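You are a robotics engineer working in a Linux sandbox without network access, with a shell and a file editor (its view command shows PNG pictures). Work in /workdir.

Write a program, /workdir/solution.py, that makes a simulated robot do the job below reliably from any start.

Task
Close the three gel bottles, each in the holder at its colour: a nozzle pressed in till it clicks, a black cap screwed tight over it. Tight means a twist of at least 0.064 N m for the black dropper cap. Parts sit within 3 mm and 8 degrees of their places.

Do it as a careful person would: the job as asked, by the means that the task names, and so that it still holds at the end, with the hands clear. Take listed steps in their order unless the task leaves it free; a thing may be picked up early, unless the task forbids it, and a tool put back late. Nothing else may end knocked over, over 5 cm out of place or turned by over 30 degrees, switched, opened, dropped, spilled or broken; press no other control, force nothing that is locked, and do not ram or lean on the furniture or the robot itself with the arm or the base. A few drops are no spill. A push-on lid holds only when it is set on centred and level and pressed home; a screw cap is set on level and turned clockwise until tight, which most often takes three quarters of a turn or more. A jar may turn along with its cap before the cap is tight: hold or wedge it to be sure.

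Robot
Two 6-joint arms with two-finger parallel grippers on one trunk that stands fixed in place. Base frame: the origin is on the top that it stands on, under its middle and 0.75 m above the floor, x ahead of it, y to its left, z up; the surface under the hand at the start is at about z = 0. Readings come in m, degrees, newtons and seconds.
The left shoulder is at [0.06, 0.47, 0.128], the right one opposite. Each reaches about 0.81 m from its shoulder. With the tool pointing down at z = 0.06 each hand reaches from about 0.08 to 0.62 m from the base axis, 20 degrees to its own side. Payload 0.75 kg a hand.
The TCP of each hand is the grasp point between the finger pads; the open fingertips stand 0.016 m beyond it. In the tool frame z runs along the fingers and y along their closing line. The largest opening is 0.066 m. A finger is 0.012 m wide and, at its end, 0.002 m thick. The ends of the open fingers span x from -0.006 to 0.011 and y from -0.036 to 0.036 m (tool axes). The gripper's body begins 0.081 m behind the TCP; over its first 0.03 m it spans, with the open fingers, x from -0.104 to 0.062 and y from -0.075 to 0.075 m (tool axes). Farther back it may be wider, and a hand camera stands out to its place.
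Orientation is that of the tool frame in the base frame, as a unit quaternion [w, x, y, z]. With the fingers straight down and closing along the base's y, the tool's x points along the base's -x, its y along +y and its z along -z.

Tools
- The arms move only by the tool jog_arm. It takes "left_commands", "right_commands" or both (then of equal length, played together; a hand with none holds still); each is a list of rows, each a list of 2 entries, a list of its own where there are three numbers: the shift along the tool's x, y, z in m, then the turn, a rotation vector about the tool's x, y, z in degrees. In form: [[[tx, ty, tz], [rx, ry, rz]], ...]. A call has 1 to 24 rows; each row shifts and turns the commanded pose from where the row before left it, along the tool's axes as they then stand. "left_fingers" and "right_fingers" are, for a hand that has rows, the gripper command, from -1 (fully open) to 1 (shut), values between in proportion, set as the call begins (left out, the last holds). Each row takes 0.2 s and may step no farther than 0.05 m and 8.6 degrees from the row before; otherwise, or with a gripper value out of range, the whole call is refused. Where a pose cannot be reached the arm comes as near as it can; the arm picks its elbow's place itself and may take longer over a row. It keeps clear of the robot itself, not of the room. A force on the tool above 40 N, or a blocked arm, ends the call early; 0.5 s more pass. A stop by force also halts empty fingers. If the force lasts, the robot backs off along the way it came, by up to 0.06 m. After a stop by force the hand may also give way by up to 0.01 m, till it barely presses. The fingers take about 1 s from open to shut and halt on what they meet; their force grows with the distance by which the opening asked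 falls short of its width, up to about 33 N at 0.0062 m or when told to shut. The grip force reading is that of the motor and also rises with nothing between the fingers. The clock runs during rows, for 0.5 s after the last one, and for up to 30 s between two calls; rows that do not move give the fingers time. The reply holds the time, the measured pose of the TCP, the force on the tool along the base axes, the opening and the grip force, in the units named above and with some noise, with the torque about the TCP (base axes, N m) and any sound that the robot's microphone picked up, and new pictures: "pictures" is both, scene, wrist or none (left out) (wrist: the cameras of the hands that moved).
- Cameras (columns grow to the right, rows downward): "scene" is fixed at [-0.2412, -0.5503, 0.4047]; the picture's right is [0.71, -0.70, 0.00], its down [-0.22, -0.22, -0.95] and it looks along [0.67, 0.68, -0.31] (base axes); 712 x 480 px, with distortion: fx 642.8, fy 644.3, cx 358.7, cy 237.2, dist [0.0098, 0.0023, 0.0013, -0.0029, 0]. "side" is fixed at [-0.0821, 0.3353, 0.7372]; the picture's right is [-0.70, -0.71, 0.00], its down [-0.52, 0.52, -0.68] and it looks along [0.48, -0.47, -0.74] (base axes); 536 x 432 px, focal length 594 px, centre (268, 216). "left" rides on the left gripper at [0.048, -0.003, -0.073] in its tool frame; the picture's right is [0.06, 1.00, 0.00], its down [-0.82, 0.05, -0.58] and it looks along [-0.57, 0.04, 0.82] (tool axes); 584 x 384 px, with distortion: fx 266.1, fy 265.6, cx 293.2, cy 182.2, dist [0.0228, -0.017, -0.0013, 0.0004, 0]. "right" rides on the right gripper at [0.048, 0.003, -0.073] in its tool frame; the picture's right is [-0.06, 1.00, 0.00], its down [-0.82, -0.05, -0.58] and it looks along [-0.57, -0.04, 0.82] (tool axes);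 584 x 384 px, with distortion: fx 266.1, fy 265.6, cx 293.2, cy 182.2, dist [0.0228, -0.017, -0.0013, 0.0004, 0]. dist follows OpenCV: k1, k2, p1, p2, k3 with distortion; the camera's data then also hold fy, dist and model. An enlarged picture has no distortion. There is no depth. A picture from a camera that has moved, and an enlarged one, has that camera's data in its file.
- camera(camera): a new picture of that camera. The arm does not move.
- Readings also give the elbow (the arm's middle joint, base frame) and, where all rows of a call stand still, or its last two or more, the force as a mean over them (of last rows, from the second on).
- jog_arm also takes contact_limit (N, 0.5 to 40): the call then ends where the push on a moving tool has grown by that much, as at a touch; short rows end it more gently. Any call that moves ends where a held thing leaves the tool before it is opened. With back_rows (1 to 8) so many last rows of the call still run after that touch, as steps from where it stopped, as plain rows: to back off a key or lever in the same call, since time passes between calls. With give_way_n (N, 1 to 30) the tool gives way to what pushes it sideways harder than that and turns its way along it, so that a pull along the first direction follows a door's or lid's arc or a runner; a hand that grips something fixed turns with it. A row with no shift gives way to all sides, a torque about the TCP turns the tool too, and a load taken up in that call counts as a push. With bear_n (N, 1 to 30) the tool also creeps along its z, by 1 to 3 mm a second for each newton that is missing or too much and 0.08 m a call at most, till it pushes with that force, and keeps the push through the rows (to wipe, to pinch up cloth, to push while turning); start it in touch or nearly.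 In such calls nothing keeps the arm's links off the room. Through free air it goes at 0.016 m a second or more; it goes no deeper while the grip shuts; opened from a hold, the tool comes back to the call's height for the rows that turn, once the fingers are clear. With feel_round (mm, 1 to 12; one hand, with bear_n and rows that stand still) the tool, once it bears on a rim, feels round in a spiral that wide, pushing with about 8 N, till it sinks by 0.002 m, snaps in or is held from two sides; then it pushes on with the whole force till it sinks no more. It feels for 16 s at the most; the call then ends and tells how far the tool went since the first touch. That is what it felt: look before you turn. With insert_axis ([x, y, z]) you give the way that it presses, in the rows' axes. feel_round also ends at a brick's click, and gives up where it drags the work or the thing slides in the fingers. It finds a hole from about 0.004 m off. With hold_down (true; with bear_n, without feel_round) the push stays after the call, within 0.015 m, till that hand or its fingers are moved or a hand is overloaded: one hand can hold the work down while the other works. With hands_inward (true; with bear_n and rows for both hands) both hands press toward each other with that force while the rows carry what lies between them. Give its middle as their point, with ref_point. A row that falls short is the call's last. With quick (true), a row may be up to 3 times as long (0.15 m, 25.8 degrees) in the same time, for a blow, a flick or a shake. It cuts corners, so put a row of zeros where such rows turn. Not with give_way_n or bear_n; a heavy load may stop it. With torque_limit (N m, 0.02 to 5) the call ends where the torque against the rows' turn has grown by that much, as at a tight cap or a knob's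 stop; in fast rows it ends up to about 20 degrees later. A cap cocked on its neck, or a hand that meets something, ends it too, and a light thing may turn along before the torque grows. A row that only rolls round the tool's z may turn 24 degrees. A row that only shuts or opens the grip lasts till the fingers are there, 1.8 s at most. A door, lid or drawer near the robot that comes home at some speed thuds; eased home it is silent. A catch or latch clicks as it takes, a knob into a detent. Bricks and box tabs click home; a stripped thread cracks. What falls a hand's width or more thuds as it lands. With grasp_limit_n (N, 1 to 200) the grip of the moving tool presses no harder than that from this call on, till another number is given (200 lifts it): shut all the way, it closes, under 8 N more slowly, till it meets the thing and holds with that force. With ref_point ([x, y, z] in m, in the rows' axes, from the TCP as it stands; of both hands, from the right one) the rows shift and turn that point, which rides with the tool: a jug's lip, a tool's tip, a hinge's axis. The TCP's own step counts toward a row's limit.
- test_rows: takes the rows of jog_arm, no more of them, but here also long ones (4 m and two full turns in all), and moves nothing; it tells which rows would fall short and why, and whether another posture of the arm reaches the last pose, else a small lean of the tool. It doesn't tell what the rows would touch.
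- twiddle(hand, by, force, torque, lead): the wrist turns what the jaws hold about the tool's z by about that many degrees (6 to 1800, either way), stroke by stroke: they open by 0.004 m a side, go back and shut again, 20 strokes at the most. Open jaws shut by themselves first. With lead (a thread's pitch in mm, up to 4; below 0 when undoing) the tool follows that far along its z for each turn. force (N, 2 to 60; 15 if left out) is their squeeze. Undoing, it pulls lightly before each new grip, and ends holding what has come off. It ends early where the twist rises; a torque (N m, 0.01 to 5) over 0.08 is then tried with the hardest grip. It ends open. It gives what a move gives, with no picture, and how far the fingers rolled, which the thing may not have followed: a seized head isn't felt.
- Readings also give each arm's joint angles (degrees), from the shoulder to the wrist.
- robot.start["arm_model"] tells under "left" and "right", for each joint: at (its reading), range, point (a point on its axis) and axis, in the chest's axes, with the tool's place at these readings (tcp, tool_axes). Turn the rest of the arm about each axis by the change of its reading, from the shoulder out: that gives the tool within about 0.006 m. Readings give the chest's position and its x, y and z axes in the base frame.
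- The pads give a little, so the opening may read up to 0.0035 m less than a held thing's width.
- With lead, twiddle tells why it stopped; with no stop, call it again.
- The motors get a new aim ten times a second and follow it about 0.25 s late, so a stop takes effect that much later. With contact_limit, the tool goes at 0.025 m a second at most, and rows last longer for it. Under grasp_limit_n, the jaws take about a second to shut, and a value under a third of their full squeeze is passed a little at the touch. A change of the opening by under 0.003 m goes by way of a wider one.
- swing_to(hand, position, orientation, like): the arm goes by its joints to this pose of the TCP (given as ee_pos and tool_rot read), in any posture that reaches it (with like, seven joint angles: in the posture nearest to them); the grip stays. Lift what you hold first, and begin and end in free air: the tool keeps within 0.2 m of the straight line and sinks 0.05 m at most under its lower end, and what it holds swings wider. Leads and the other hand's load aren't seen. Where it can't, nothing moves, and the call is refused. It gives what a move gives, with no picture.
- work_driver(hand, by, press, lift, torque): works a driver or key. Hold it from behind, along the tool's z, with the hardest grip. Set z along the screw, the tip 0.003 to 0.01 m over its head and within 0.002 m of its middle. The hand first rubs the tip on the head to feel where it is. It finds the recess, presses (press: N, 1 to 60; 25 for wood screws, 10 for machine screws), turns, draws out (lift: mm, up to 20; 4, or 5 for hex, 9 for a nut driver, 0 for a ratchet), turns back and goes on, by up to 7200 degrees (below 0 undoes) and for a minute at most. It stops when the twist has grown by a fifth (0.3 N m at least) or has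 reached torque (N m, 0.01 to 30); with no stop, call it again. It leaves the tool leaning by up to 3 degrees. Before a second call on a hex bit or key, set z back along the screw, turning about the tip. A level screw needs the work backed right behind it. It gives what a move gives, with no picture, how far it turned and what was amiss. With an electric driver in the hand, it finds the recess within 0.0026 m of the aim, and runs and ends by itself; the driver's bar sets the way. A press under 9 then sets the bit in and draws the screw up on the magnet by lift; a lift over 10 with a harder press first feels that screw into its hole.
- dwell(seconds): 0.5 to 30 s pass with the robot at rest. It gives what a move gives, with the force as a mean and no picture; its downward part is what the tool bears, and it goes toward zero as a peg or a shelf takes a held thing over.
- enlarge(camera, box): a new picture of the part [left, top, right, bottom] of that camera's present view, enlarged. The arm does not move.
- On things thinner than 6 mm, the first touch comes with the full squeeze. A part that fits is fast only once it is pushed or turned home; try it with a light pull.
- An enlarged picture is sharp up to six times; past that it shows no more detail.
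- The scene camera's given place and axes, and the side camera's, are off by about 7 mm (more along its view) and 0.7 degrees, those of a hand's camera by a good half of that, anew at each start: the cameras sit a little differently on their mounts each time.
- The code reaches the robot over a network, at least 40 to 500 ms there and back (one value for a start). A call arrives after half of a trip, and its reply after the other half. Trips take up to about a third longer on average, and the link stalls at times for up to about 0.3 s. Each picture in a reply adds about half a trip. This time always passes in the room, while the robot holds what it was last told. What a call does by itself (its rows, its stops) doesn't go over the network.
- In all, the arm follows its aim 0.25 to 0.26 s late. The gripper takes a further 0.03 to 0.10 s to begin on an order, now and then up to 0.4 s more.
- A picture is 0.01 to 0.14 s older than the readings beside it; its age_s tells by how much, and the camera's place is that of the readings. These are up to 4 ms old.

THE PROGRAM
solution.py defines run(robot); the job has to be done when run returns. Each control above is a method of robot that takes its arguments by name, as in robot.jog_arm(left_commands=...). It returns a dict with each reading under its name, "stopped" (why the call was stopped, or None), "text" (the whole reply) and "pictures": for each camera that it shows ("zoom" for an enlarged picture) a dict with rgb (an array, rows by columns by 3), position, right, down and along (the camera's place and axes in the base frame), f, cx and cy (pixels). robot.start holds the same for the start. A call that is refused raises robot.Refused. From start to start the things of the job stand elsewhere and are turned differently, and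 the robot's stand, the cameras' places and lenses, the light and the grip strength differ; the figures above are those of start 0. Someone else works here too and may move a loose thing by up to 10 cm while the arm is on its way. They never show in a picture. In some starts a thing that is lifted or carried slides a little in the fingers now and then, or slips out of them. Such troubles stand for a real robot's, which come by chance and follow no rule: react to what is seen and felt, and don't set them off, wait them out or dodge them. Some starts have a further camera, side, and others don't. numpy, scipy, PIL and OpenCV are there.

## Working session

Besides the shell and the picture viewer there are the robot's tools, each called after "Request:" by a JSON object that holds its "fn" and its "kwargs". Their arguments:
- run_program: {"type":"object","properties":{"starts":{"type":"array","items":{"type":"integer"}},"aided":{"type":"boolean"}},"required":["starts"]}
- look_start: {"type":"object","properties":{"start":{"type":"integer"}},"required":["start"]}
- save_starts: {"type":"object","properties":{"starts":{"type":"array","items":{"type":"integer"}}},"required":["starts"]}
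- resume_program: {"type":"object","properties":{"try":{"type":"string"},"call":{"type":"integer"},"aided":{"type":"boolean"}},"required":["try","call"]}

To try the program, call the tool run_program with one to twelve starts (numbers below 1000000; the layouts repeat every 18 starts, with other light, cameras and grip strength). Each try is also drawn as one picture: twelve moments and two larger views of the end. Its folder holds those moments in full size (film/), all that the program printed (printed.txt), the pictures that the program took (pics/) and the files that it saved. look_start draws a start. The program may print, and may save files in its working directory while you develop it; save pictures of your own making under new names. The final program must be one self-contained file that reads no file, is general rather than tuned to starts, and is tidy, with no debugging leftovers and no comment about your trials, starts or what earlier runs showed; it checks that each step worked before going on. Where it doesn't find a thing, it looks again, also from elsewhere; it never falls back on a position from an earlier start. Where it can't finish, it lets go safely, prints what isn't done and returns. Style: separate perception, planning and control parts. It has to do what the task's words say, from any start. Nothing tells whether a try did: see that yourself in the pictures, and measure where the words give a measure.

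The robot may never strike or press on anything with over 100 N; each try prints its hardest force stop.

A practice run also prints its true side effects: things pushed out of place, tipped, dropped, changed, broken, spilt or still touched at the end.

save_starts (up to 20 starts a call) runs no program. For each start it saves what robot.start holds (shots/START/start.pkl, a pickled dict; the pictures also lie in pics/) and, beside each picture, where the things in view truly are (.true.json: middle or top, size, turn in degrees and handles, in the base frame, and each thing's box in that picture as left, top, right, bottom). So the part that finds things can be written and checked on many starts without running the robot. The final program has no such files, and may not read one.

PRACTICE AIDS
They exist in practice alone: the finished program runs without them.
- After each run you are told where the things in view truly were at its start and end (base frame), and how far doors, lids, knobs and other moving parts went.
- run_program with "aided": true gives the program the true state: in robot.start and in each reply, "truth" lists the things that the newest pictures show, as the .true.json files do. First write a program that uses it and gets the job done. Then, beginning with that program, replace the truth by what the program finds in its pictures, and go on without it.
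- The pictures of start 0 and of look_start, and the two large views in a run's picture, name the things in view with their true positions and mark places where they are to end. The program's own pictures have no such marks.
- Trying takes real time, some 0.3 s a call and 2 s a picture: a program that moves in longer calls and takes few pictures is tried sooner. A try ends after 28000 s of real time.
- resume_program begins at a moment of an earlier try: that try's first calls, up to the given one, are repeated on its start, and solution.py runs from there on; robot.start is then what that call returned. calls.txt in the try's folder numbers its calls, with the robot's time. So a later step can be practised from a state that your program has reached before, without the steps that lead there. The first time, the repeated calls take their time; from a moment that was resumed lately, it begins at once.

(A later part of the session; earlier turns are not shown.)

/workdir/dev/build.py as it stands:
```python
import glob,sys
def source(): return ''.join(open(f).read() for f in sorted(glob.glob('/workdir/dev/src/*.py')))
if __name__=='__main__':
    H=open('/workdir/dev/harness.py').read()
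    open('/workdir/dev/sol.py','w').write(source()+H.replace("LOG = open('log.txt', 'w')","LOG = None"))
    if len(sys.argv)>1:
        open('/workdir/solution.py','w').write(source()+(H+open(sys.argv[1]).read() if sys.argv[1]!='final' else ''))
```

```bash
cd /workdir; cat dev/src/40_control.py dev/xlog.py
```

```text
# ======================================================================================
# Control
# ======================================================================================

STILL = [[0, 0, 0], [0, 0, 0]]
GUARD = 20                  # newtons at which a careful descent ends


class Trouble(Exception):
    """A step did not work out."""


class NoWay(Trouble):
    """A move was not begun, as there is no room for it."""


def paced(chain, path, pace):
    """Joint angles along a path, one set for each row, that start and end gently."""
    poses = chain.pose(path)
    steps = inverse(poses[:-1]) @ poses[1:]
    lengths = np.maximum(np.linalg.norm(steps[:, :3, 3], axis=1) / (35 * MM),
                         np.linalg.norm(turn_vector(steps[:, :3, :3]), axis=1) / (7.5 * DEG))
    marks = np.r_[0, np.cumsum(lengths + 1e-9)]
    for count in itertools.count(1):
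        row = np.arange(count)
        strides = np.minimum(pace, np.minimum(0.3 * (row + 1), 0.04 * 2.2 ** np.minimum(count - 1 - row, 5)))
        if strides.sum() >= marks[-1]:
            reached = np.cumsum(strides) * marks[-1] / strides.sum()
            return np.array([np.interp(reached, marks, angles) for angles in path.T]).T


def ramp(start, end, rows):
    return list(np.linspace(start, end, rows + 1)[1:])


class Arm:
    """Drives one arm. Its joints are springs between aim and reading, and friction gives each some play."""

    STIFFNESS = np.array([43, 265, 227, 10, 37, 10.0])      # N m per radian
    SHOULDER, WRIST = [1], [3, 4]

    def __init__(self, robot, side):
        self.robot, self.side, self.model = robot, side, ArmModel(robot.start, side)
        self.slack, self.sounds = np.zeros(6), ""
        self.note(robot.start)

    def note(self, reply):
        self.reply, self.opening = reply, reply[f"{self.side}_opening"]
        self.sounds += str(reply.get("heard") or "")
        self.q = self.model.chain.joints(tool_reading(reply, self.side))

    @property
    def pose(self):
        return self.model.pose(self.q)

    @property
    def aims(self):
        return self.q + self.slack

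    @property
    def twist(self):
        """The torque with which the wrist turns the tool clockwise about its z, friction included."""
        return -np.dot(self.reply[f"{self.side}_wrist_torque"], self.pose[:3, 2])

    def steady_twist(self):
        """The mean of a few readings of the twist."""
        twists = []
        for _ in range(4):
            self.aim([self.aims] * 2)
            twists.append(self.twist)
        return np.mean(twists)

    def lever(self, q):
        return np.linalg.norm((self.model.chain.links(q)[2] - self.model.chain.shoulder)[:2])

    def sag(self, q):
        """How far the joints' aims lead them at the middle of their play."""
        return np.array([0, 0.5 - 2.75 * self.lever(q), -0.55, 0, 0.12, 0]) * DEG

    def play(self, q):
        return np.array([0.15, max(0.3, 1.7 * self.lever(q)), 0.42, 0.2, 0.2, 0.2]) * DEG

    def jog(self, rows, opening=None, **options):
        if opening is not None:
            options[f"{self.side}_fingers"] = float(np.clip(1 - 2 * opening / WIDE_OPEN, -1, 1))
        try:
            self.note(self.robot.jog_arm(**{f"{self.side}_commands": rows}, **options))
        except self.robot.Refused as refusal:
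            raise Trouble(f"the {self.side} arm refused to move: {refusal}") from refusal

    def aim(self, aims, **options):
        """Lead the joints' aims from where they are through a list of others."""
        poses = self.model.chain.pose(np.array([q + self.sag(q) for q in (self.aims, *aims)]))
        rows = [[step[:3, 3].round(7).tolist(), (turn_vector(step[:3, :3]) / DEG).round(5).tolist()]
                for step in inverse(poses[:-1]) @ poses[1:]]
        for first in range(0, len(rows), 24):
            self.jog(rows[first:first + 24], **options)
            if self.reply["stopped"]:
                self.slack = -self.sag(self.q)
                raise Trouble(f"the {self.side} arm stopped: {self.reply['stopped']}")
        self.slack = aims[-1] - self.q

    def follow(self, *paths, pace=1.0, free=True, **options):
        """Move along joint paths. In free air the joints are known to end at the edge of their play."""
        aims, q, slack = [], self.q, self.slack
        for path in paths:
            for stop in paced(self.model.chain, np.vstack([q, path]), pace):
                q, slack = stop, np.clip(slack + 25 * (stop - q), -self.play(stop), self.play(stop))
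                aims.append(q + slack)
        self.aim(aims, **options)
        if free:
            self.slack = slack

    def slide(self, pose, pace=0.3, **options):
        """Move the tool in a straight line."""
        path = straight(self.model, self.pose, pose)
        if not (joint_room(self.model, path) > 0).all():
            raise Trouble(f"the {self.side} arm cannot reach")
        self.follow(path, pace=pace, **options)

    def approach(self, pose):
        """Move the tool in a straight line, and stop if it meets anything."""
        self.slide(pose, contact_limit=GUARD)

    def rest(self):
        self.aim([self.aims] * 3)

    def relax(self):
        self.aim(ramp(self.aims, self.q, 2))

    def trim(self, point, target, across, up):
        """Bring a point that rides on the tool near a target by short pulses of the wrist and the shoulder."""
        self.relax()
        allowed = np.array([across, across, up])
        for _ in range(7):
            self.slack = np.zeros(6)
            here = apply(self.pose, point)
            miss = (target - here) / allowed
            if np.hypot(*miss[:2]) < 1 and abs(miss[2]) < 1:
                break
            slopes = self.model.chain.jacobian(self.model.true_joints(self.q), here) / allowed[:, None]
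            for joints in (self.WRIST, self.WRIST + self.SHOULDER):
                step = np.zeros(6)
                step[joints] = np.linalg.lstsq(slopes[:, joints], miss, rcond=None)[0]
                if np.abs(miss - slopes @ step).max() < 0.9:
                    break
            step[np.abs(step) * np.linalg.norm(slopes, axis=0) < 0.4] = 0
            beyond = self.q + step + np.sign(step) * self.play(self.q)
            self.aim([*ramp(self.q, beyond, 3), beyond, beyond, self.q + step])

    def way_down(self, point):
        """How a point that rides on the tool moves for each metre that the shoulder lowers it."""
        way = self.model.chain.jacobian(self.model.true_joints(self.q), apply(self.pose, point))[:, 1]
        return -way / way[2]

    def lower(self, depth):
        """Sink by the shoulder alone, which keeps the other joints stuck where they are."""
        reach = self.model.chain.jacobian(self.q, self.pose[:3, 3])[2, 1]
        goal = self.aims
        goal[1] = self.q[1] - depth / reach + self.play(self.q)[1]
        self.aim(ramp(self.aims, goal, 4))

    def press(self, force, rows=4):
        """Push straight down on what the tool rests on."""
        torques = -force * self.model.chain.jacobian(self.q, self.pose[:3, 3])[2]
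        self.aim(ramp(self.aims, self.q + torques / self.STIFFNESS + np.clip(torques, -1, 1) * self.play(self.q), rows))

    def bear(self, force):
        """Push down till the tool sinks no more."""
        for _ in range(5):
            height = self.pose[2, 3]
            self.press(force)
            if height - self.pose[2, 3] < 0.7 * MM:
                break

    def roll(self, angle):
        """Turn the tool clockwise about its z by the last joint alone, and wait for a steady reading."""
        goal = self.aims
        goal[5] += self.model.chain.sign * angle
        self.aim(ramp(self.aims, goal, int(abs(angle) / (8 * DEG)) + 1) + [goal] * 2)

    def grip(self, opening, force=200):
        aims = self.aims
        self.jog([STILL], opening, grasp_limit_n=force)
        self.slack = aims - self.q

    def look(self):
        self.aim([self.aims], pictures="wrist")
        return self.model.place(View(self.reply, self.side))

# ---------------------------------------------------------------- development logging
def d6(a, b):
    d = difference(a, b); return np.r_[d[:3] * 1000, d[3:] / DEG].round(1)
R = [None]
def tag(): return f"{R[0].n:4d} {R[0].last.get('clock', 0):6.0f}"
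def spy(owner, name, after=None, before=None):
    plain = owner[name] if isinstance(owner, dict) else getattr(owner, name)
    def wrapped(*a, **k):
        keep = before(*a, **k) if before else None
        out = plain(*a, **k)
        if after: after(out, keep, *a, **k)
        return out
    owner.__setitem__(name, wrapped) if isinstance(owner, dict) else setattr(owner, name, wrapped)
G = globals()
def pos(p): return f"{p} {(p.middle * 1000).round()} lean {lean(p.pose) / DEG:.0f} sc {p.score:.2f}"
spy(G, 'in_hand', lambda out, keep, part, view: say(tag(), '  in_hand', d6(inverse(view.tool) @ out.pose, inverse(view.tool) @ part.pose), f'{out.score:.2f}', 'foot', ((inverse(view.tool) @ out.pose)[:3, 3] * 1000).round(1), 'op', round(view.opening * 1000, 1)))
spy(G, 'confirm', lambda out, keep, part, views, scene: say(tag(), '  confirm', part, len(views), *((d6(out.pose, part.pose), f'{out.score:.2f}') if out else ('GONE',))))
spy(G, 'track_holder', lambda out, keep, scene, views: say(tag(), '  holder', out, d6(scene.holder, keep), f"{fixture_score('holder', scene.holder, masked(views, scene.parts)):.2f}"), lambda scene, views: scene.holder)
spy(G, 'track_stack', lambda out, keep, scene, c, view: say(tag(), '  stack', out, d6(scene.stacks[c][0].pose, keep), 'vs pocket', d6(scene.stacks[c][0].pose, scene.seat(BOTTLE, c))[:2]), lambda scene, c, view: scene.stacks[c][0].pose)
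spy(G, 'review', lambda out, keep, scene, views, held=None: say(tag(), 'review', len(views), '; '.join(pos(p) for p in scene.loose if p not in keep), 'missing', [(k.name, c, n) for k, c, n in scene.missing(held)], 'cpu', round(time.process_time())), lambda scene, *a: list(scene.loose))
spy(Calibration, 'solve', lambda out, keep, c: say(tag(), 'calibration', bool(out), round(c.agreement(), 2) if 'board' in c.places else None, [(m.errors / DEG).round(1) for m in c.models.values()], 'leaflet', out and out.leaflet is not None))
spy(Arm, 'trim', lambda out, keep, arm, point, target, *a: say(tag(), '  trim', keep[0], '->', ((apply(arm.pose, point) - target) * 1000).round(1), 'calls', R[0].n - keep[1]), lambda arm, point, target, *a: (((apply(arm.pose, point) - target) * 1000).round(1), R[0].n))
J = [None]
def rel(arm, what):
    job = J[0]; h = job.hold; txt = ''
    if h:
        P = arm.pose @ h.pose; seats = [job.scene.seat(h.part.kind, c) for c in job.scene.lacking(h.part.kind)]
        s = min(seats, key=lambda s: np.linalg.norm((s - P)[:2, 3]))
        txt = f"foot {((P - s)[:3, 3] * 1000).round(1) if np.linalg.norm((s - P)[:2, 3]) < .015 else (P[:3, 3] * 1000).round(1)} lean {lean(P) / DEG:.1f}"
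    say(tag(), '  ' + what, txt, 'op', round(arm.opening * 1000, 1), 'F', arm.reply[arm.side + '_force'], arm.reply.get('heard') or '')
spy(Arm, 'press', lambda out, keep, arm, f, **k: rel(arm, f'press {f}'))
spy(Arm, 'lower', lambda out, keep, arm, d: rel(arm, f'lower {d * 1000:.1f}'))
spy(Arm, 'grip', lambda out, keep, arm, o, f=200: o == 0 and rel(arm, 'shut'))
spy(Arm, 'steady_twist', lambda out, keep, arm: say(tag(), '  steady', round(out, 3)))
spy(Arm, 'jog', lambda out, keep, arm, *a, **k: (arm.reply['stopped'] or arm.reply.get('heard')) and say(tag(), '  !!', arm.side, arm.reply['stopped'], arm.reply.get('heard')))
spy(Job, 'stroke', lambda out, keep, job, room, tw, st: (say(tag(), '  stroke', out[0], round(out[1] / DEG), 'of', round(room / DEG), 'med', round(np.median(tw), 3), ' '.join(f'{t * 100:.0f}' for t in tw[keep:][-12:]), 'tilt', round((np.pi - lean(job.hold.arm.pose)) / DEG, 1)), rel(job.hold.arm, 'end')), lambda job, room, tw, st: len(tw))
def cap_seen(out, keep, part, views, *a):
    job = J[0]
    if job.hold and job.hold.engaged and len(views) == 2:
        s = min((job.scene.seat(CAP, c) for c in job.scene.lacking(CAP)), key=lambda s: np.linalg.norm((s - out.pose)[:2, 3]))
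        say(tag(), '  cap seen', d6(out.pose, part.pose), f'{out.score:.2f}', 'vs seat', ((out.pose - s)[:3, 3] * 1000).round(1))
spy(G, 'refine', cap_seen)
spy(Job, 'look_closer', lambda out, keep, job, p: say(tag(), 'closer', d6(p.pose, keep), pos(p)), lambda job, p: p.pose)
def on_pick(job, part, move):
    checkpoint(job, R[0], str(R[0].n))
    say(tag(), 'PICK', pos(part), move.side, f'slant {move.slant / DEG:.0f} cost {move.cost:.1f}', 'last' if move.last else f'to {(move.target[:3, 3] * 1000).round()} lean {lean(move.target) / DEG:.0f}')
spy(Job, 'grasp', before=on_pick)
spy(Job, 'release', lambda out, keep, job, pile: say(tag(), 'PUT' if pile is job.scene.loose else 'DONE', [len(s) for s in job.scene.stacks.values()]))
spy(Job, 'recover', before=lambda job, thorough: say(tag(), 'RECOVER', thorough, job.focus, job.hold and job.hold.part))
spy(Job, 'let_go', before=lambda job: say(tag(), 'LET GO'))
plain_print = print
def print(*a):
    say(tag(), 'PRINT', *a); plain_print(*a)
spy(Job, '__init__', lambda out, keep, job, robot: J.__setitem__(0, job))
plain_run = run
RESUME = None
def run(robot):
    R[0] = robot = Proxy(robot)
    try:
        if RESUME:
            job = J[0] = restore(RESUME, robot); job.variants = itertools.cycle(SWEEP_VARIANTS[1:] + SWEEP_VARIANTS[:1])
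            job.work(); job.retire()
            print(job.undone())
        else: plain_run(robot)
    except Exception:
        say(traceback.format_exc()); plain_print(traceback.format_exc()[-400:])
    say(tag(), 'END cpu', round(time.process_time()))
def true_of(name, point):
    T = [t for t in R[0].last.get('truth') or [] if name in t['name'] and 'centre' in t]
    return min(T, key=lambda t: np.linalg.norm(np.array(t['centre']) - point)) if T else None
def true_err(part):
    c = apply(part.pose, UP * part.kind.length / 2)
    t = true_of({'cap': 'cap', 'nozzle': 'nozzle', 'bottle': 'bottle'}[part.kind.name], c)
    return (c - t['centre']) * 1000 if t else np.full(3, np.nan)
def seat_truth(out, keep, job, colour, *a):
    if R[0].last.get('truth'):
        e = true_err(job.hold.located()); st = job.scene.stacks[colour]; t = true_of('holder', job.scene.holder[:3, 3])
        f = true_err(st[0]) if st else (job.scene.holder[:3, 3] + UP * .022 - t['centre']) * 1000 if t and 'centre' in t else np.zeros(3)
        Rt = job.hold.arm.pose[:3, :3]
        say(tag(), '  TRUE', job.hold.part.kind.name, 'part', e.round(1), 'seat', f.round(1), 'rel(tool)', ((e - f) @ Rt).round(1))
spy(Job, 'sight_seat', seat_truth)
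```

```bash
cd /workdir; cat dev/src/30_planning.py
```

```text
# ======================================================================================
# Planning
# ======================================================================================

HOVER = 55 * MM             # length of the straight way to and from a grip
FAR = 30 * MM               # clearances beyond this are all alike
TIGHT = 2.5 * MM            # least clearance on a slow, straight way

# Boxes in the tool frame (x, y and z ranges): rail, motor, and the two camera housings.
HAND_BOXES = np.array([[(-24, 30), (-75, 75), (-96, -72)], [(-35, 12), (-20, 20), (-130, -96)],
                       [(-108, -55), (-21, 21), (-135, -95)], [(20, 62), (-10, 10), (-90, -68)]]) * MM


def box_skin(ranges):
    """Points spread over a box's faces."""
    grid = np.stack(np.meshgrid(*(np.linspace(a, b, int((b - a) / (15 * MM)) + 2) for a, b in ranges)), -1)
    points = grid.reshape(-1, 3)
    return points[np.isclose(points[:, :, None], ranges).any((1, 2))]


def finger_skin():
    points = []
    for z in np.array([15.6, 10, 4, -3, -10, -20, -32, -45, -58]) * MM:
        x0, x1, y0, y1 = (np.interp(-z, -FINGER_SECTIONS[:, 0], column) for column in FINGER_SECTIONS.T[1:])
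        points += [(x, y, z) for x in np.linspace(x0, x1, 3 if z > -15 * MM else 4) for y in (y0, y1)]
    return np.array(points)


FINGER_SKIN = finger_skin()
BODY_SKIN = np.vstack([box_skin(ranges) for ranges in HAND_BOXES])
CAMERA_CORNERS = np.array(list(itertools.product(*HAND_BOXES[2])))


def ready_opening(kind):
    return kind.width + 12 * MM


class Room:
    """The things that a hand must keep clear of, as boxes with rounded upright edges."""

    def __init__(self, scene=None, without=(), hands=()):
        self.things = []
        self.add(np.eye(4), (0.104, 0.104), 0, 0.035, corner=0.052)
        self.add(np.eye(4), (0.084, 0.084), 0, 0.1, corner=0.042)
        self.add(np.eye(4), (0.05, 0.05), 0, 0.9, corner=0.025)
        for y in (0.47, -0.47):
            self.add(level_frame(0.03, y, 0), (0.26, 0.21), 0, 0.03, corner=0.04)
            self.add(level_frame(0.06, y, 0), (0.16, 0.16), 0, 0.2, corner=0.08)
        self.add(level_frame(0.32, -0.7, 0), (0.6, 0.45), 0, 0.09)
        for hand in hands:
            self.add(hand, (0.23, 0.23), -0.26, 0.02, corner=0.115)
        if scene is None:
            self.add(level_frame(0.3, 0, 0), (1.0, 1.0), 0, 0.12)
            self.add(level_frame(0.6, 0, 0), (0.2, 0.7), 0, 0.27)
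            return
        self.add(scene.board, BOARD_SIZE, -0.1, BOARD_TOP, give=1.5 * MM)
        self.add(scene.board @ level_frame(0, RACK_AHEAD, 0), RACK_SIZE, 0, RACK_TOP, give=1 * MM)
        self.add(scene.holder, HOLDER_SIZE, 0, HOLDER_TOP)
        if scene.leaflet is not None:
            face = scene.leaflet @ LEAFLET_FACE @ level_frame(0, LEAFLET_SIZE[1] / 2, 0)
            self.add(face, LEAFLET_SIZE, -0.1, 0)
        for part in scene.parts:
            if part not in without:
                self.add_part(part)

    def add(self, pose, size, low, high, corner=0.0, give=0.0):
        corners = apply(pose, np.vstack([rectangle(z, size) for z in (low, high)]))
        self.things.append((inverse(pose @ frame(position=UP * (low + high) / 2)),
                            np.r_[size, high - low] / 2, corner, give, corners.min(0), corners.max(0)))

    def add_part(self, part):
        kind = part.kind
        shoulder, neck = {BOTTLE: (60 * MM, 10 * MM), NOZZLE: (20 * MM, 4 * MM), CAP: (28 * MM, 8.5 * MM)}[kind]
        self.add(part.pose, (2 * kind.radius,) * 2, 0, shoulder, corner=3 * MM if kind.square else kind.radius)
        self.add(part.pose, (2 * neck,) * 2, 0, kind.length, corner=neck)

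    def distance(self, points, reach=FAR, table=True):
        """From each of a list of points to the nearest thing; only right up to reach."""
        nearest = points[:, 2] + 1.5 * MM if table else np.full(len(points), reach)
        x, y, z = np.ascontiguousarray(points.T)
        for back, half, corner, give, low, high in self.things:
            near = np.flatnonzero((z < high[2] + reach) & (y > low[1] - reach) & (y < high[1] + reach)
                                  & (x > low[0] - reach) & (x < high[0] + reach))
            out = np.abs(apply(back, points[near])) - half + (corner, corner, 0)
            flat = np.hypot(*np.maximum(out[:, :2], 0).T) + np.minimum(out[:, :2].max(1), 0) - corner
            gap = np.maximum(np.maximum(flat, out[:, 2]), np.hypot(np.maximum(flat, 0), np.maximum(out[:, 2], 0)))
            nearest[near] = np.minimum(nearest[near], gap + give)
        return nearest

    def clearance(self, model, q, opening, load=np.zeros((0, 3))):
        """How far an arm stays from everything, and from itself, at each of a list of readings."""
        if not len(q):
            return np.zeros(0)
        tool, elbow, wrist, _ = model.chain.links(model.true_joints(q))
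        fingers = np.vstack([finger(FINGER_SKIN, opening, side) for side in (1, -1)])
        skin = apply(tool, np.vstack([fingers, BODY_SKIN, load]))
        padding = np.r_[(FINGER_SKIN[0, 2] - fingers[:, 2]) * 0.03, [3 * MM] * len(BODY_SKIN), np.zeros(len(load))]
        gaps = self.distance(skin.reshape(-1, 3)).reshape(len(q), -1) - padding
        forearm = wrist[:, None] + np.linspace(0, 1, 11)[:, None] * (elbow - wrist)[:, None]
        limbs = np.concatenate([apply(tool, np.outer([-0.13, -0.16, -0.19], UP)), forearm], 1)
        limb_gaps = self.distance(limbs.reshape(-1, 3), 0.08).reshape(len(q), -1) - 0.042
        own = np.linalg.norm(apply(tool, CAMERA_CORNERS)[:, :, None] - forearm[:, None], axis=-1).min((1, 2)) - 0.025
        return np.minimum.reduce([gaps.min(1), limb_gaps.min(1), own, np.full(len(q), FAR)])


def joint_room(model, q):
    """The angle to the nearest joint limit, a stretched elbow or a straight wrist; NaN out of reach."""
    low, high = model.chain.limits.T
    return np.minimum(q - np.maximum(low, np.array([-180, -180, 24, -180, 15, -180]) * DEG), high - q).min(-1)


def strain(model, room, poses, opening):
    """What it costs to hold the tool at each of these poses; infinite where it cannot be there."""
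    q = model.joints(poses)
    spare, cost = joint_room(model, q), np.full(len(poses), np.inf)
    able = np.flatnonzero(spare > 3 * DEG)
    gap = room.clearance(model, q[able], opening)
    cost[able] = np.where(gap < TIGHT, np.inf, np.maximum(12 * MM - gap, 0) / (4 * MM))
    return cost + np.nan_to_num(np.maximum(25 * DEG - spare, 0) / (12 * DEG) + np.abs(q[:, 5]) / 8)


def backed_off(poses, length=HOVER):
    return poses @ frame(position=-UP * length)


def between(a, b):
    """Joint angles from a to b, in small steps."""
    return np.linspace(a, b, int((np.abs(b - a) / (1, 1, 1, 2, 2, 4)).max() / (1.2 * DEG)) + 2)


def straight(model, start, end, step=3 * MM):
    """Readings that take the tool in a straight line from one pose to another."""
    change = difference(end, start)
    count = int(max(np.linalg.norm(change[:3]) / step, np.linalg.norm(change[3:]) / (step * 8))) + 1
    return model.joints(np.array([nudged(start, change * share) for share in np.arange(1, count + 1) / count]))


def route(model, room, start, end, opening, load=np.zeros((0, 3))):
    """Joint angles that lead from start to end: up, across by way of one stop if need be, and down."""
    spare = min(joint_room(model, start) - 2 * DEG, 0)

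    def gap(path):
        return room.clearance(model, path, opening, load).min() if (joint_room(model, path) > spare).all() else -np.inf

    def rises(q):
        pose = model.pose(q)
        least = min(gap(q[None]), TIGHT) - 0.5 * MM
        paths = [np.vstack([q, straight(model, pose, shifted(pose, UP * height), 10 * MM)])
                 for height in (0.0, 0.025, 0.05, 0.08, 0.12)]
        return paths[:1] + [path for path in paths[1:] if np.isfinite(path).all() and gap(path) > least]

    def over(x, y, z):
        return model.joints(frame(DOWN, (x, y * np.sign(model.chain.shoulder[1]), z)))

    ends = sorted(itertools.product(rises(start), rises(end)), key=lambda pair: len(pair[0]) + len(pair[1]))
    stops = [np.r_[over(x, y, z)[:5], (start[5] + end[5]) / 2]
             for z in (0.2, 0.27) for y in (0.1, 0.25) for x in (0.24, 0.32, 0.17)]
    for margin in (18 * MM, 8 * MM):
        for up, down in ends:
            if gap(np.array([up[-1], down[-1]])) > margin and gap(between(up[-1], down[-1])) > margin:
                return [up, between(up[-1], down[-1]), down[::-1]]
    up, down = ends[-1]
    for margin in (8 * MM, min(gap(np.array([up[-1], down[-1]])), 5 * MM) - 1 * MM):
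        for stop in [(up[-1] + down[-1]) / 2] + sorted(stops, key=lambda q: np.abs(q - up[-1] / 2 - down[-1] / 2).sum()):
            across = [between(up[-1], stop), between(stop, down[-1])]
            if gap(np.vstack(across)) > max(margin, 0):
                return [up, *across, down[::-1]]
    return None


def grip_pose(kind, slant):
    """The tool's pose in a part's frame, the fingers closing along its y and slanting from its axis."""
    sideways = np.minimum(np.abs(slant) / (40 * DEG), 1)
    height = np.interp(sideways, (0, 1), kind.grip_heights)
    off_centre = 2.5 * MM * (sideways if kind is CAP else np.ones_like(sideways))
    touch = np.stack([off_centre, 0 * sideways, GRIP_DEPTH + 0 * sideways], -1)
    return frame(about(1, slant) @ DOWN, height[..., None] * UP) @ frame(position=-touch)


def centred(pose, planned):
    """A part's pose in the tool frame once the closing fingers have squared it up as planned."""
    swing = turn_vector(pose[:3, :3] @ planned[:3, :3].T)[1]
    pads = apply(inverse(planned), UP * GRIP_DEPTH)
    slide = (apply(pose, pads) - UP * GRIP_DEPTH) * (1, 0, 1)
    return nudged(planned, np.r_[slide, 0, swing, 0], UP * GRIP_DEPTH)


def resting(kind, spot, yaws, tilt):
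    """Poses of a part whose bulk is over a spot and whose lowest point is on it."""
    lowest = (kind.solid.corners @ about(1, tilt)[2]).min()
    rotations = about(2, yaws) @ about(1, tilt)
    return frame(rotations, spot - UP * lowest - rotations[..., 2] * kind.bulk * (1, 1, 0))


@dataclass
class Move:
    """One pick and place. The part's frame is first spun about its axis so that the fingers close along its y."""
    side: str
    spin: float
    slant: float
    cost: float
    target: np.ndarray = None
    last: bool = False


class Planner:
    """Finds the next move that brings a part nearer to its seat: straight there, or by way of the table."""

    YAWS = np.arange(0, 360, 15) * DEG

    def __init__(self, models, scene, part, colour, parked):
        self.models, self.scene, self.part, self.kind = models, scene, part, part.kind
        self.seat = scene.seat(part.kind, colour)
        self.rooms = {side: Room(scene, [part], [parked[other] for other in SIDES if other != side]) for side in SIDES}
        self.spots = self.free_spots()
        self.seatings = {side: self.best_seating(side, Room(scene, [part, *scene.stacks[colour]])) for side in SIDES}

    def rate(self, side, poses, room=None):
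        """The cost of gripping or letting go at these poses, the ways there and back included."""
        model, room, opening = self.models[side], room or self.rooms[side], ready_opening(self.kind)
        tilt, roll = np.pi - lean(poses), np.abs(np.arcsin(poses[:, 2, 1]))
        cost = np.where((tilt < 62 * DEG) & (roll < 32 * DEG), (tilt / (40 * DEG)) ** 2 + roll / (10 * DEG), np.inf)
        for way, width, share in ((poses, opening, 1), (backed_off(poses, HOVER / 2), opening, 0.1),
                                  (backed_off(poses), WIDE_OPEN, 0.3), (shifted(poses, UP * HOVER), opening, 0.3)):
            able = np.isfinite(cost)
            cost[able] += share * strain(model, room, way[able], width)
        return cost

    def spins(self, part):
        if self.kind.square:
            return np.arange(4) * np.pi / 2
        return self.YAWS + np.arctan2(part.pose[2, 1], part.pose[2, 0])

    def picks(self, part):
        """The best grip on a part for each hand and slant."""
        slants = np.array([0, -15, 15, -30, 30]) if part.upright else np.arange(-120, 121, 4)
        spins, found = self.spins(part), []
        poses = part.pose @ frame(about(2, spins)) @ grip_pose(self.kind, slants * DEG)[:, None]
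        for side in SIDES:
            costs = self.rate(side, poses.reshape(-1, 4, 4)).reshape(len(slants), -1)
            found += [Move(side, spins[cost.argmin()], slant * DEG, cost.min())
                      for slant, cost in zip(slants, costs) if np.isfinite(cost.min())]
        return sorted(found, key=lambda move: move.cost)

    def best_seating(self, side, room):
        targets = self.seat @ frame(about(2, np.arange(4) * np.pi / 2 if self.kind.square else self.YAWS))
        grips = targets @ grip_pose(self.kind, np.array(0.0))
        costs = self.rate(side, grips, room) + strain(self.models[side], room, backed_off(grips, HOVER + 15 * MM),
                                                      self.kind.width) * 0.1
        return costs.min(), targets[costs.argmin()]

    def free_spots(self):
        """Level places to put a part down, roomy ones near its seat first."""
        grid = np.array([(x, y, 0.0) for x in np.arange(0.12, 0.48, 0.02) for y in np.arange(-0.38, 0.39, 0.02)])
        reach = self.kind.length - self.kind.bulk + 5 * MM
        floors = np.array([[self.scene.floor(point + shift) for shift in lattice(reach, 0, reach)] for point in grid])
        grid = (grid + UP * floors[:, :1])[(np.ptp(floors, axis=1) == 0) & (floors[:, 0] <= BOARD_TOP)]
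        room = Room(self.scene, [self.part])
        room.things = [thing for thing in room.things if thing[-1][2] > BOARD_TOP + MM]
        space = room.distance(grid * (1, 1, 0) + UP * 0.015, 0.1, table=False)
        merits = np.minimum(space, reach + 0.03) - 0.1 * np.linalg.norm(grid - self.seat[:3, 3], axis=1)
        merits[(space < reach + 8 * MM) | ~free_ground(self.scene, grid)] = -np.inf
        for place in self.scene.blocked:
            merits[np.linalg.norm((grid - place)[:, :2], axis=1) < 0.05] = -np.inf
        spots = []
        while np.isfinite(merits.max()) and len(spots) < 20:
            spots.append(grid[merits.argmax()])
            merits[np.linalg.norm(grid - spots[-1], axis=1) < 0.065] = -np.inf
        return spots

    def puts(self, picks, spot, tilts, yaws):
        """Moves that leave the part on a spot at one of these tilts, the easiest first."""
        targets = np.concatenate([resting(self.kind, spot, yaws, tilt) for tilt in tilts])
        extra = np.minimum(lean(targets), 20 * DEG) / (10 * DEG)
        moves = []
        for pick in picks:
            costs = pick.cost + extra + self.rate(pick.side, targets @ grip_pose(self.kind, np.array(pick.slant)))
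            moves += [replace(pick, cost=cost, target=target) for cost, target in zip(costs, targets) if cost < np.inf]
        return sorted(moves, key=lambda move: move.cost)

    def stagings(self, part, picks, lying):
        """Moves worth trying that stand the part on a free spot, or else lay it down there."""
        if lying:
            picks = [pick for side in SIDES for pick in [pick for pick in picks if pick.side == side][:2]]
            for spot in self.spots[:8]:
                moves = self.puts(picks, spot, (self.kind.lying, -self.kind.lying), self.YAWS[::3])
                headings = {}
                for move in moves:
                    headings.setdefault(tuple(np.round(move.target[:2, 2], 2)), move)
                yield from headings.values()
        else:
            picks = [pick for pick in picks if abs(pick.slant) < 61 * DEG]
            slack = 0.0 if part.upright else self.kind.rights_itself
            best = [move for spot in self.spots
                    for move in self.puts(picks, spot, sorted({-slack, 0.0, slack}), self.YAWS[::2])[:1]]
            yield from sorted(best, key=lambda move: round(move.cost))

    def search(self, part, depth):
        picks = self.picks(part)
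        direct = [replace(pick, cost=pick.cost + self.seatings[pick.side][0], target=self.seatings[pick.side][1],
                          last=True) for pick in picks if part.upright and pick.slant == 0]
        direct = min(direct, key=lambda move: move.cost, default=None)
        if direct and np.isfinite(direct.cost):
            return direct
        for lying in (False, True)[:min(depth, 1 if part.upright else 2)]:
            for move in self.stagings(part, picks, lying):
                pose = move.target if lying else level_frame(*move.target[:3, 3], heading(move.target))
                if self.search(replace(part, pose=pose), depth - 1):
                    return move
        return None

    def resting_place(self, side, grip):
        """Where to put the part down with the grip that a hand has on it: upright if that can be."""
        spins = np.arctan2(grip[1, 1], grip[0, 1]) - np.pi / 2
        for tilt in (0.0, self.kind.lying, -self.kind.lying):
            targets = np.concatenate([resting(self.kind, spot, self.YAWS[::2], tilt) for spot in self.spots[:8]])
            targets = targets @ frame(about(2, -spins))
            costs = self.rate(side, targets @ grip) + np.arange(len(targets)) / 50
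            if np.isfinite(costs.min()):
                return targets[costs.argmin()]
        return None

    def next_move(self):
        if all(cost == np.inf for cost, _ in self.seatings.values()):
            return None
        return self.search(self.part, 1) or self.search(self.part, 2)


def viewpoints(model, room, point, distance):
    """Readings from which a hand's camera has a point clear of the fingers, and the ways it then looks."""
    ahead = model.mount[:3, 3] + distance * np.array([-np.sin(17 * DEG), 0, np.cos(17 * DEG)])
    rotations = np.concatenate([about(2, Planner.YAWS) @ DOWN @ about(1, tilt * DEG) for tilt in (0, 15, -15, -30)])
    poses = frame(rotations, point) @ frame(position=-ahead)
    costs = strain(model, room, poses, WIDE_OPEN) + (np.pi - lean(poses)) / (40 * DEG)
    able = costs < 3.5
    return model.joints(poses[able]), unit(point - (poses[able] @ model.mount)[:, :3, 3]), costs[able]


def stroke_range(model, room, q, opening):
    """How far the tool can roll about its z from where it is: anticlockwise (below zero) and clockwise."""
    ends = []
    for way in (-1, 1):
        rolls = way * np.arange(0, 361, 5) * DEG
        path = q + np.outer(rolls, np.eye(6)[5] * model.chain.sign)
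        free = (np.abs(path[:, 5]) < 165 * DEG) & (room.clearance(model, path, opening) > 4 * MM)
        ends.append(rolls[np.argmin(free[1:])])
    return ends
```

```bash
cd /workdir; python3 dev/build.py dev/xlog.py; wc -l solution.py; ls runs | tail -8
```

```text
2338 solution.py
015_start363
015_start367
015_start370
015_start371
015_start374
016_start367
016_start370
016_start371
```

Request:
{"fn": "run_program", "kwargs": {"starts": [720,723,727,730,731,734], "aided": true}}

```text
start 720: the program ran to its end; ended at 2869 s after 1230 calls; force stops 0; side effects: none; picture: runs/017_start720/film.png
truly, at the start (base frame, m): bottle holder middle [0.302, -0.047, 0.022], turned -96.0 degrees; green gel bottle middle [0.389, 0.071, 0.047], turned 20.0 degrees; red gel bottle middle [0.318, 0.141, 0.047], turned -158.0 degrees; blue gel bottle middle [0.381, 0.151, 0.047], turned -96.0 degrees; dropper nozzle middle [0.471, 0.026, 0.016], turned 146.0 degrees; dropper nozzle middle [0.474, -0.1, 0.025], turned 145.0 degrees; dropper nozzle middle [0.37, -0.111, 0.025], turned -101.0 degrees; black dropper cap middle [0.186, -0.125, 0.012], turned 88.0 degrees; black dropper cap middle [0.309, -0.248, 0.031], turned 177.0 degrees; black dropper cap middle [0.439, -0.197, 0.031], turned -1.0 degrees; grey project board middle [0.351, -0.052, 0.011], turned -96.0 degrees; leaflet middle [0.62, -0.05, 0.133], turned -90.0 degrees
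truly, at the end (base frame, m): bottle holder middle [0.301, -0.047, 0.022], turned -96.0 degrees; green gel bottle middle [0.311, 0.014, 0.053], turned -8.0 degrees; red gel bottle middle [0.305, -0.048, 0.053], turned 82.0 degrees; blue gel bottle middle [0.298, -0.109, 0.053], turned 172.0 degrees; dropper nozzle middle [0.311, 0.014, 0.098], turned -127.0 degrees; dropper nozzle middle [0.298, -0.109, 0.098], turned 152.0 degrees; dropper nozzle middle [0.305, -0.048, 0.098], turned -83.0 degrees; black dropper cap middle [0.311, 0.014, 0.099], turned -89.0 degrees; black dropper cap middle [0.298, -0.109, 0.099], turned -172.0 degrees; black dropper cap middle [0.305, -0.048, 0.099], turned 22.0 degrees; blue painting t-shirt middle [0.372, -0.727, 0.044]; grey project board middle [0.351, -0.052, 0.011], turned -96.0 degrees
Looking again: the holder is not where it was.
Looking again: the holder is not where it was.
Looking again: the holder is not where it was.
Looking again: the holder is not where it was.
Looking again: the left arm stopped: stopped in row 8 (left hand): the held thing left the tool; the commanded pose is now the measured one.
Looking again: the left arm stopped: stopped in row 8 (left hand): the held thing left the tool; the commanded pose is now the measured one.
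Looking again: the holder is not where it was.
Looking again: the nozzle is not where it was.
Looking again: a nozzle is missing.
All three bottles are closed.

start 723: the program ran to its end; ended at 1474 s after 802 calls; force stops 0; side effects: none; picture: runs/017_start723/film.png
truly, at the start (base frame, m): bottle holder middle [0.188, -0.002, 0.022], turned 35.0 degrees; green gel bottle middle [0.307, 0.141, 0.047], turned 86.0 degrees; red gel bottle middle [0.133, 0.152, 0.047], turned 91.0 degrees; blue gel bottle middle [0.236, 0.321, 0.038], turned 167.0 degrees; dropper nozzle middle [0.377, 0.043, 0.025], turned 81.0 degrees; dropper nozzle middle [0.377, -0.005, 0.016], turned -85.0 degrees; dropper nozzle middle [0.339, -0.07, 0.028], turned -86.0 degrees; black dropper cap middle [0.148, -0.172, 0.031], turned 145.0 degrees; black dropper cap middle [0.234, -0.303, 0.012], turned 179.0 degrees; black dropper cap middle [0.325, -0.142, 0.031], turned 44.0 degrees; leaflet middle [0.52, 0.019, 0.133], turned -89.0 degrees; grey project board middle [0.256, -0.028, 0.011], turned -86.0 degrees
truly, at the end (base frame, m): bottle holder middle [0.186, -0.005, 0.022], turned 35.0 degrees; green gel bottle middle [0.133, -0.037, 0.053], turned 33.0 degrees; red gel bottle middle [0.184, -0.001, 0.053], turned 123.0 degrees; blue gel bottle middle [0.235, 0.034, 0.053], turned 33.0 degrees; dropper nozzle middle [0.235, 0.034, 0.098], turned 68.0 degrees; dropper nozzle middle [0.133, -0.037, 0.098], turned 111.0 degrees; dropper nozzle middle [0.184, -0.001, 0.098], turned -68.0 degrees; black dropper cap middle [0.133, -0.037, 0.099], turned 147.0 degrees; black dropper cap middle [0.184, -0.001, 0.099], turned -93.0 degrees;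 black dropper cap middle [0.235, 0.034, 0.099], turned 61.0 degrees; blue painting t-shirt middle [0.272, -0.677, 0.044]
Looking again: the nozzle is not where it was.
All three bottles are closed.

start 727: the program ran to its end; ended at 1550 s after 863 calls; force stops 0; side effects: none; picture: runs/017_start727/film.png
truly, at the start (base frame, m): bottle holder middle [0.267, 0.128, 0.022], turned -93.0 degrees; green gel bottle middle [0.438, 0.243, 0.047], turned -172.0 degrees; red gel bottle middle [0.248, 0.318, 0.047], turned 81.0 degrees; blue gel bottle middle [0.482, 0.423, 0.017], turned -167.0 degrees; dropper nozzle middle [0.444, 0.14, 0.025], turned -101.0 degrees; dropper nozzle middle [0.468, 0.098, 0.007], turned -80.0 degrees; dropper nozzle middle [0.438, 0.066, 0.025], turned 118.0 degrees; black dropper cap middle [0.276, -0.019, 0.031], turned -179.0 degrees; black dropper cap middle [0.331, -0.08, 0.031], turned -96.0 degrees; black dropper cap middle [0.436, -0.048, 0.031], turned -47.0 degrees; grey project board middle [0.316, 0.125, 0.011], turned -93.0 degrees; leaflet middle [0.581, 0.111, 0.133], turned -89.0 degrees
truly, at the end (base frame, m): bottle holder middle [0.265, 0.131, 0.022], turned -93.0 degrees; green gel bottle middle [0.272, 0.192, 0.053], turned 85.0 degrees; red gel bottle middle [0.269, 0.13, 0.053], turned -5.0 degrees; blue gel bottle middle [0.266, 0.068, 0.053], turned 175.0 degrees; dropper nozzle middle [0.269, 0.131, 0.098], turned -114.0 degrees; dropper nozzle middle [0.272, 0.192, 0.099], turned 162.0 degrees; dropper nozzle middle [0.266, 0.068, 0.098], turned 99.0 degrees; black dropper cap middle [0.266, 0.068, 0.099], turned -173.0 degrees; black dropper cap middle [0.269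, 0.13, 0.099], turned -38.0 degrees; black dropper cap middle [0.272, 0.192, 0.099], turned 22.0 degrees; blue painting t-shirt middle [0.322, -0.577, 0.044]; grey project board middle [0.316, 0.126, 0.011], turned -93.0 degrees
All three bottles are closed.

start 730: the program ran to its end; ended at 1331 s after 724 calls; force stops 0; side effects: none; picture: runs/017_start730/film.png
truly, at the start (base frame, m): bottle holder middle [0.18, -0.009, 0.022], turned 6.0 degrees; green gel bottle middle [0.343, 0.185, 0.047], turned -39.0 degrees; red gel bottle middle [0.209, 0.183, 0.047], turned -9.0 degrees; blue gel bottle middle [0.271, 0.241, 0.047], turned 89.0 degrees; dropper nozzle middle [0.355, 0.126, 0.025], turned -72.0 degrees; dropper nozzle middle [0.302, 0.023, 0.025], turned -140.0 degrees; dropper nozzle middle [0.322, -0.024, 0.025], turned 30.0 degrees; black dropper cap middle [0.15, -0.115, 0.031], turned -46.0 degrees; black dropper cap middle [0.251, -0.229, 0.012], turned 1.0 degrees; black dropper cap middle [0.37, -0.108, 0.031], turned -2.0 degrees; leaflet middle [0.5, 0.125, 0.133], turned -91.0 degrees; grey project board middle [0.251, 0.053, 0.011], turned -89.0 degrees
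truly, at the end (base frame, m): bottle holder middle [0.178, -0.012, 0.022], turned 5.0 degrees; green gel bottle middle [0.116, -0.014, 0.053], turned 3.0 degrees; red gel bottle middle [0.178, -0.008, 0.053], turned 3.0 degrees; blue gel bottle middle [0.239, -0.002, 0.053], turned -176.0 degrees; dropper nozzle middle [0.116, -0.013, 0.098], turned -8.0 degrees; dropper nozzle middle [0.239, -0.002, 0.098], turned 152.0 degrees; dropper nozzle middle [0.178, -0.008, 0.099], turned 0.0 degrees; black dropper cap middle [0.116, -0.014, 0.099], turned -44.0 degrees; black dropper cap middle [0.178, -0.008, 0.099], turned -87.0 degrees; black dropper cap middle [0.239, -0.002, 0.099], turned 6.0 degrees; blue painting t-shirt middle [0.272, -0.627, 0.044]; leaflet middle [0.5, 0.125, 0.133], turned -91.0 degrees; grey project board middle [0.251, 0.052, 0.011], turned -89.0 degrees
All three bottles are closed.

start 731: the program ran to its end; ended at 370 s after 123 calls; force stops 0; side effects: none; picture: runs/017_start731/film.png
truly, at the start (base frame, m): bottle holder middle [0.23, 0.023, 0.022], turned -10.0 degrees; green gel bottle middle [0.408, 0.096, 0.047], turned 115.0 degrees; red gel bottle middle [0.186, 0.161, 0.047], turned -173.0 degrees; blue gel bottle middle [0.295, 0.203, 0.047], turned 135.0 degrees; dropper nozzle middle [0.387, 0.046, 0.028], turned -90.0 degrees; dropper nozzle middle [0.387, -0.002, 0.028], turned -90.0 degrees; dropper nozzle middle [0.433, -0.054, 0.025], turned 118.0 degrees; black dropper cap middle [0.113, -0.091, 0.022], turned 55.0 degrees; black dropper cap middle [0.279, -0.18, 0.031], turned 87.0 degrees; black dropper cap middle [0.347, -0.137, 0.031], turned -11.0 degrees; grey project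 board middle [0.307, -0.002, 0.011], turned -90.0 degrees; leaflet middle [0.584, 0.027, 0.133], turned -90.0 degrees
truly, at the end (base frame, m): bottle holder middle [0.23, 0.023, 0.022], turned -10.0 degrees; green gel bottle middle [0.408, 0.096, 0.047], turned 115.0 degrees; red gel bottle middle [0.186, 0.161, 0.047], turned -173.0 degrees; blue gel bottle middle [0.295, 0.203, 0.047], turned 135.0 degrees; dropper nozzle middle [0.387, 0.046, 0.028], turned -90.0 degrees; dropper nozzle middle [0.387, -0.002, 0.028], turned -90.0 degrees; dropper nozzle middle [0.433, -0.054, 0.025], turned 118.0 degrees; black dropper cap middle [0.113, -0.091, 0.022], turned 55.0 degrees; black dropper cap middle [0.279, -0.18, 0.031], turned 87.0 degrees; black dropper cap middle [0.347, -0.137, 0.031], turned -11.0 degrees; blue painting t-shirt middle [0.322, -0.677, 0.044]
Giving up: the holder cannot be found.
Not done: the red bottle is not in the holder; the red bottle has no nozzle clicked in; the red bottle has no cap screwed tight; the green bottle is not in the holder; the green bottle has no nozzle clicked in; the green bottle has no cap screwed tight; the blue bottle is not in the holder; the blue bottle has no nozzle clicked in; the blue bottle has no cap screwed tight.

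start 734: the program ran to its end; ended at 257 s after 107 calls; force stops 0; side effects: none; picture: runs/017_start734/film.png
truly, at the start (base frame, m): bottle holder middle [0.19, -0.079, 0.022], turned -151.0 degrees; green gel bottle middle [0.345, 0.044, 0.047], turned -109.0 degrees; red gel bottle middle [0.21, 0.074, 0.047], turned 7.0 degrees; blue gel bottle middle [0.248, 0.173, 0.047], turned 80.0 degrees; dropper nozzle middle [0.376, -0.038, 0.025], turned 138.0 degrees; dropper nozzle middle [0.331, -0.063, 0.028], turned -86.0 degrees; dropper nozzle middle [0.36, -0.095, 0.025], turned 79.0 degrees; black dropper cap middle [0.251, -0.203, 0.031], turned 37.0 degrees; black dropper cap middle [0.293, -0.266, 0.031], turned -92.0 degrees; black dropper cap middle [0.354, -0.246, 0.031], turned -68.0 degrees; grey project board middle [0.251, -0.069, 0.011], turned -86.0 degrees; leaflet middle [0.525, -0.038, 0.133], turned -92.0 degrees
truly, at the end (base frame, m): bottle holder middle [0.19, -0.079, 0.022], turned -151.0 degrees; green gel bottle middle [0.313, 0.08, 0.047], turned -150.0 degrees; red gel bottle middle [0.21, 0.074, 0.047], turned 7.0 degrees; blue gel bottle middle [0.248, 0.173, 0.047], turned 80.0 degrees; dropper nozzle middle [0.376, -0.038, 0.025], turned 138.0 degrees; dropper nozzle middle [0.331, -0.063, 0.028], turned -86.0 degrees; dropper nozzle middle [0.36, -0.095, 0.025], turned 79.0 degrees; black dropper cap middle [0.251, -0.203, 0.031], turned 37.0 degrees; black dropper cap middle [0.293, -0.266, 0.031], turned -92.0 degrees; black dropper cap middle [0.354, -0.246, 0.031], turned -68.0 degrees; blue painting t-shirt middle [0.272, -0.727, 0.044]; grey project board middle [0.251, -0.069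, 0.011], turned -86.0 degrees
Looking again: the left arm stopped: stopped in row 2 (left hand): the force on the tool changed by as much as was asked; the commanded pose now lies on the row's line, as far along as the tool got.
Looking again: the left arm cannot reach.
Looking again: the left arm cannot reach.
Looking again: the left arm cannot reach.
Looking again: the left arm stopped: stopped in row 2 (left hand): the force on the tool changed by as much as was asked; the commanded pose now lies on the row's line, as far along as the tool got.
Looking again: the left arm cannot reach.
Looking again: the left arm cannot reach.
Looking again: the left arm cannot reach.
Looking again: the left arm cannot reach.
Looking again: the left arm cannot reach.
Trying another way to leave: the left arm cannot reach.
Trying another way to leave: the left arm cannot reach.
Not done: the red bottle is not in the holder; the red bottle has no nozzle clicked in; the red bottle has no cap screwed tight; the green bottle is not in the holder; the green bottle has no nozzle clicked in; the green bottle has no cap screwed tight; the blue bottle is not in the holder; the blue bottle has no nozzle clicked in; the blue bottle has no cap screwed tight.
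```

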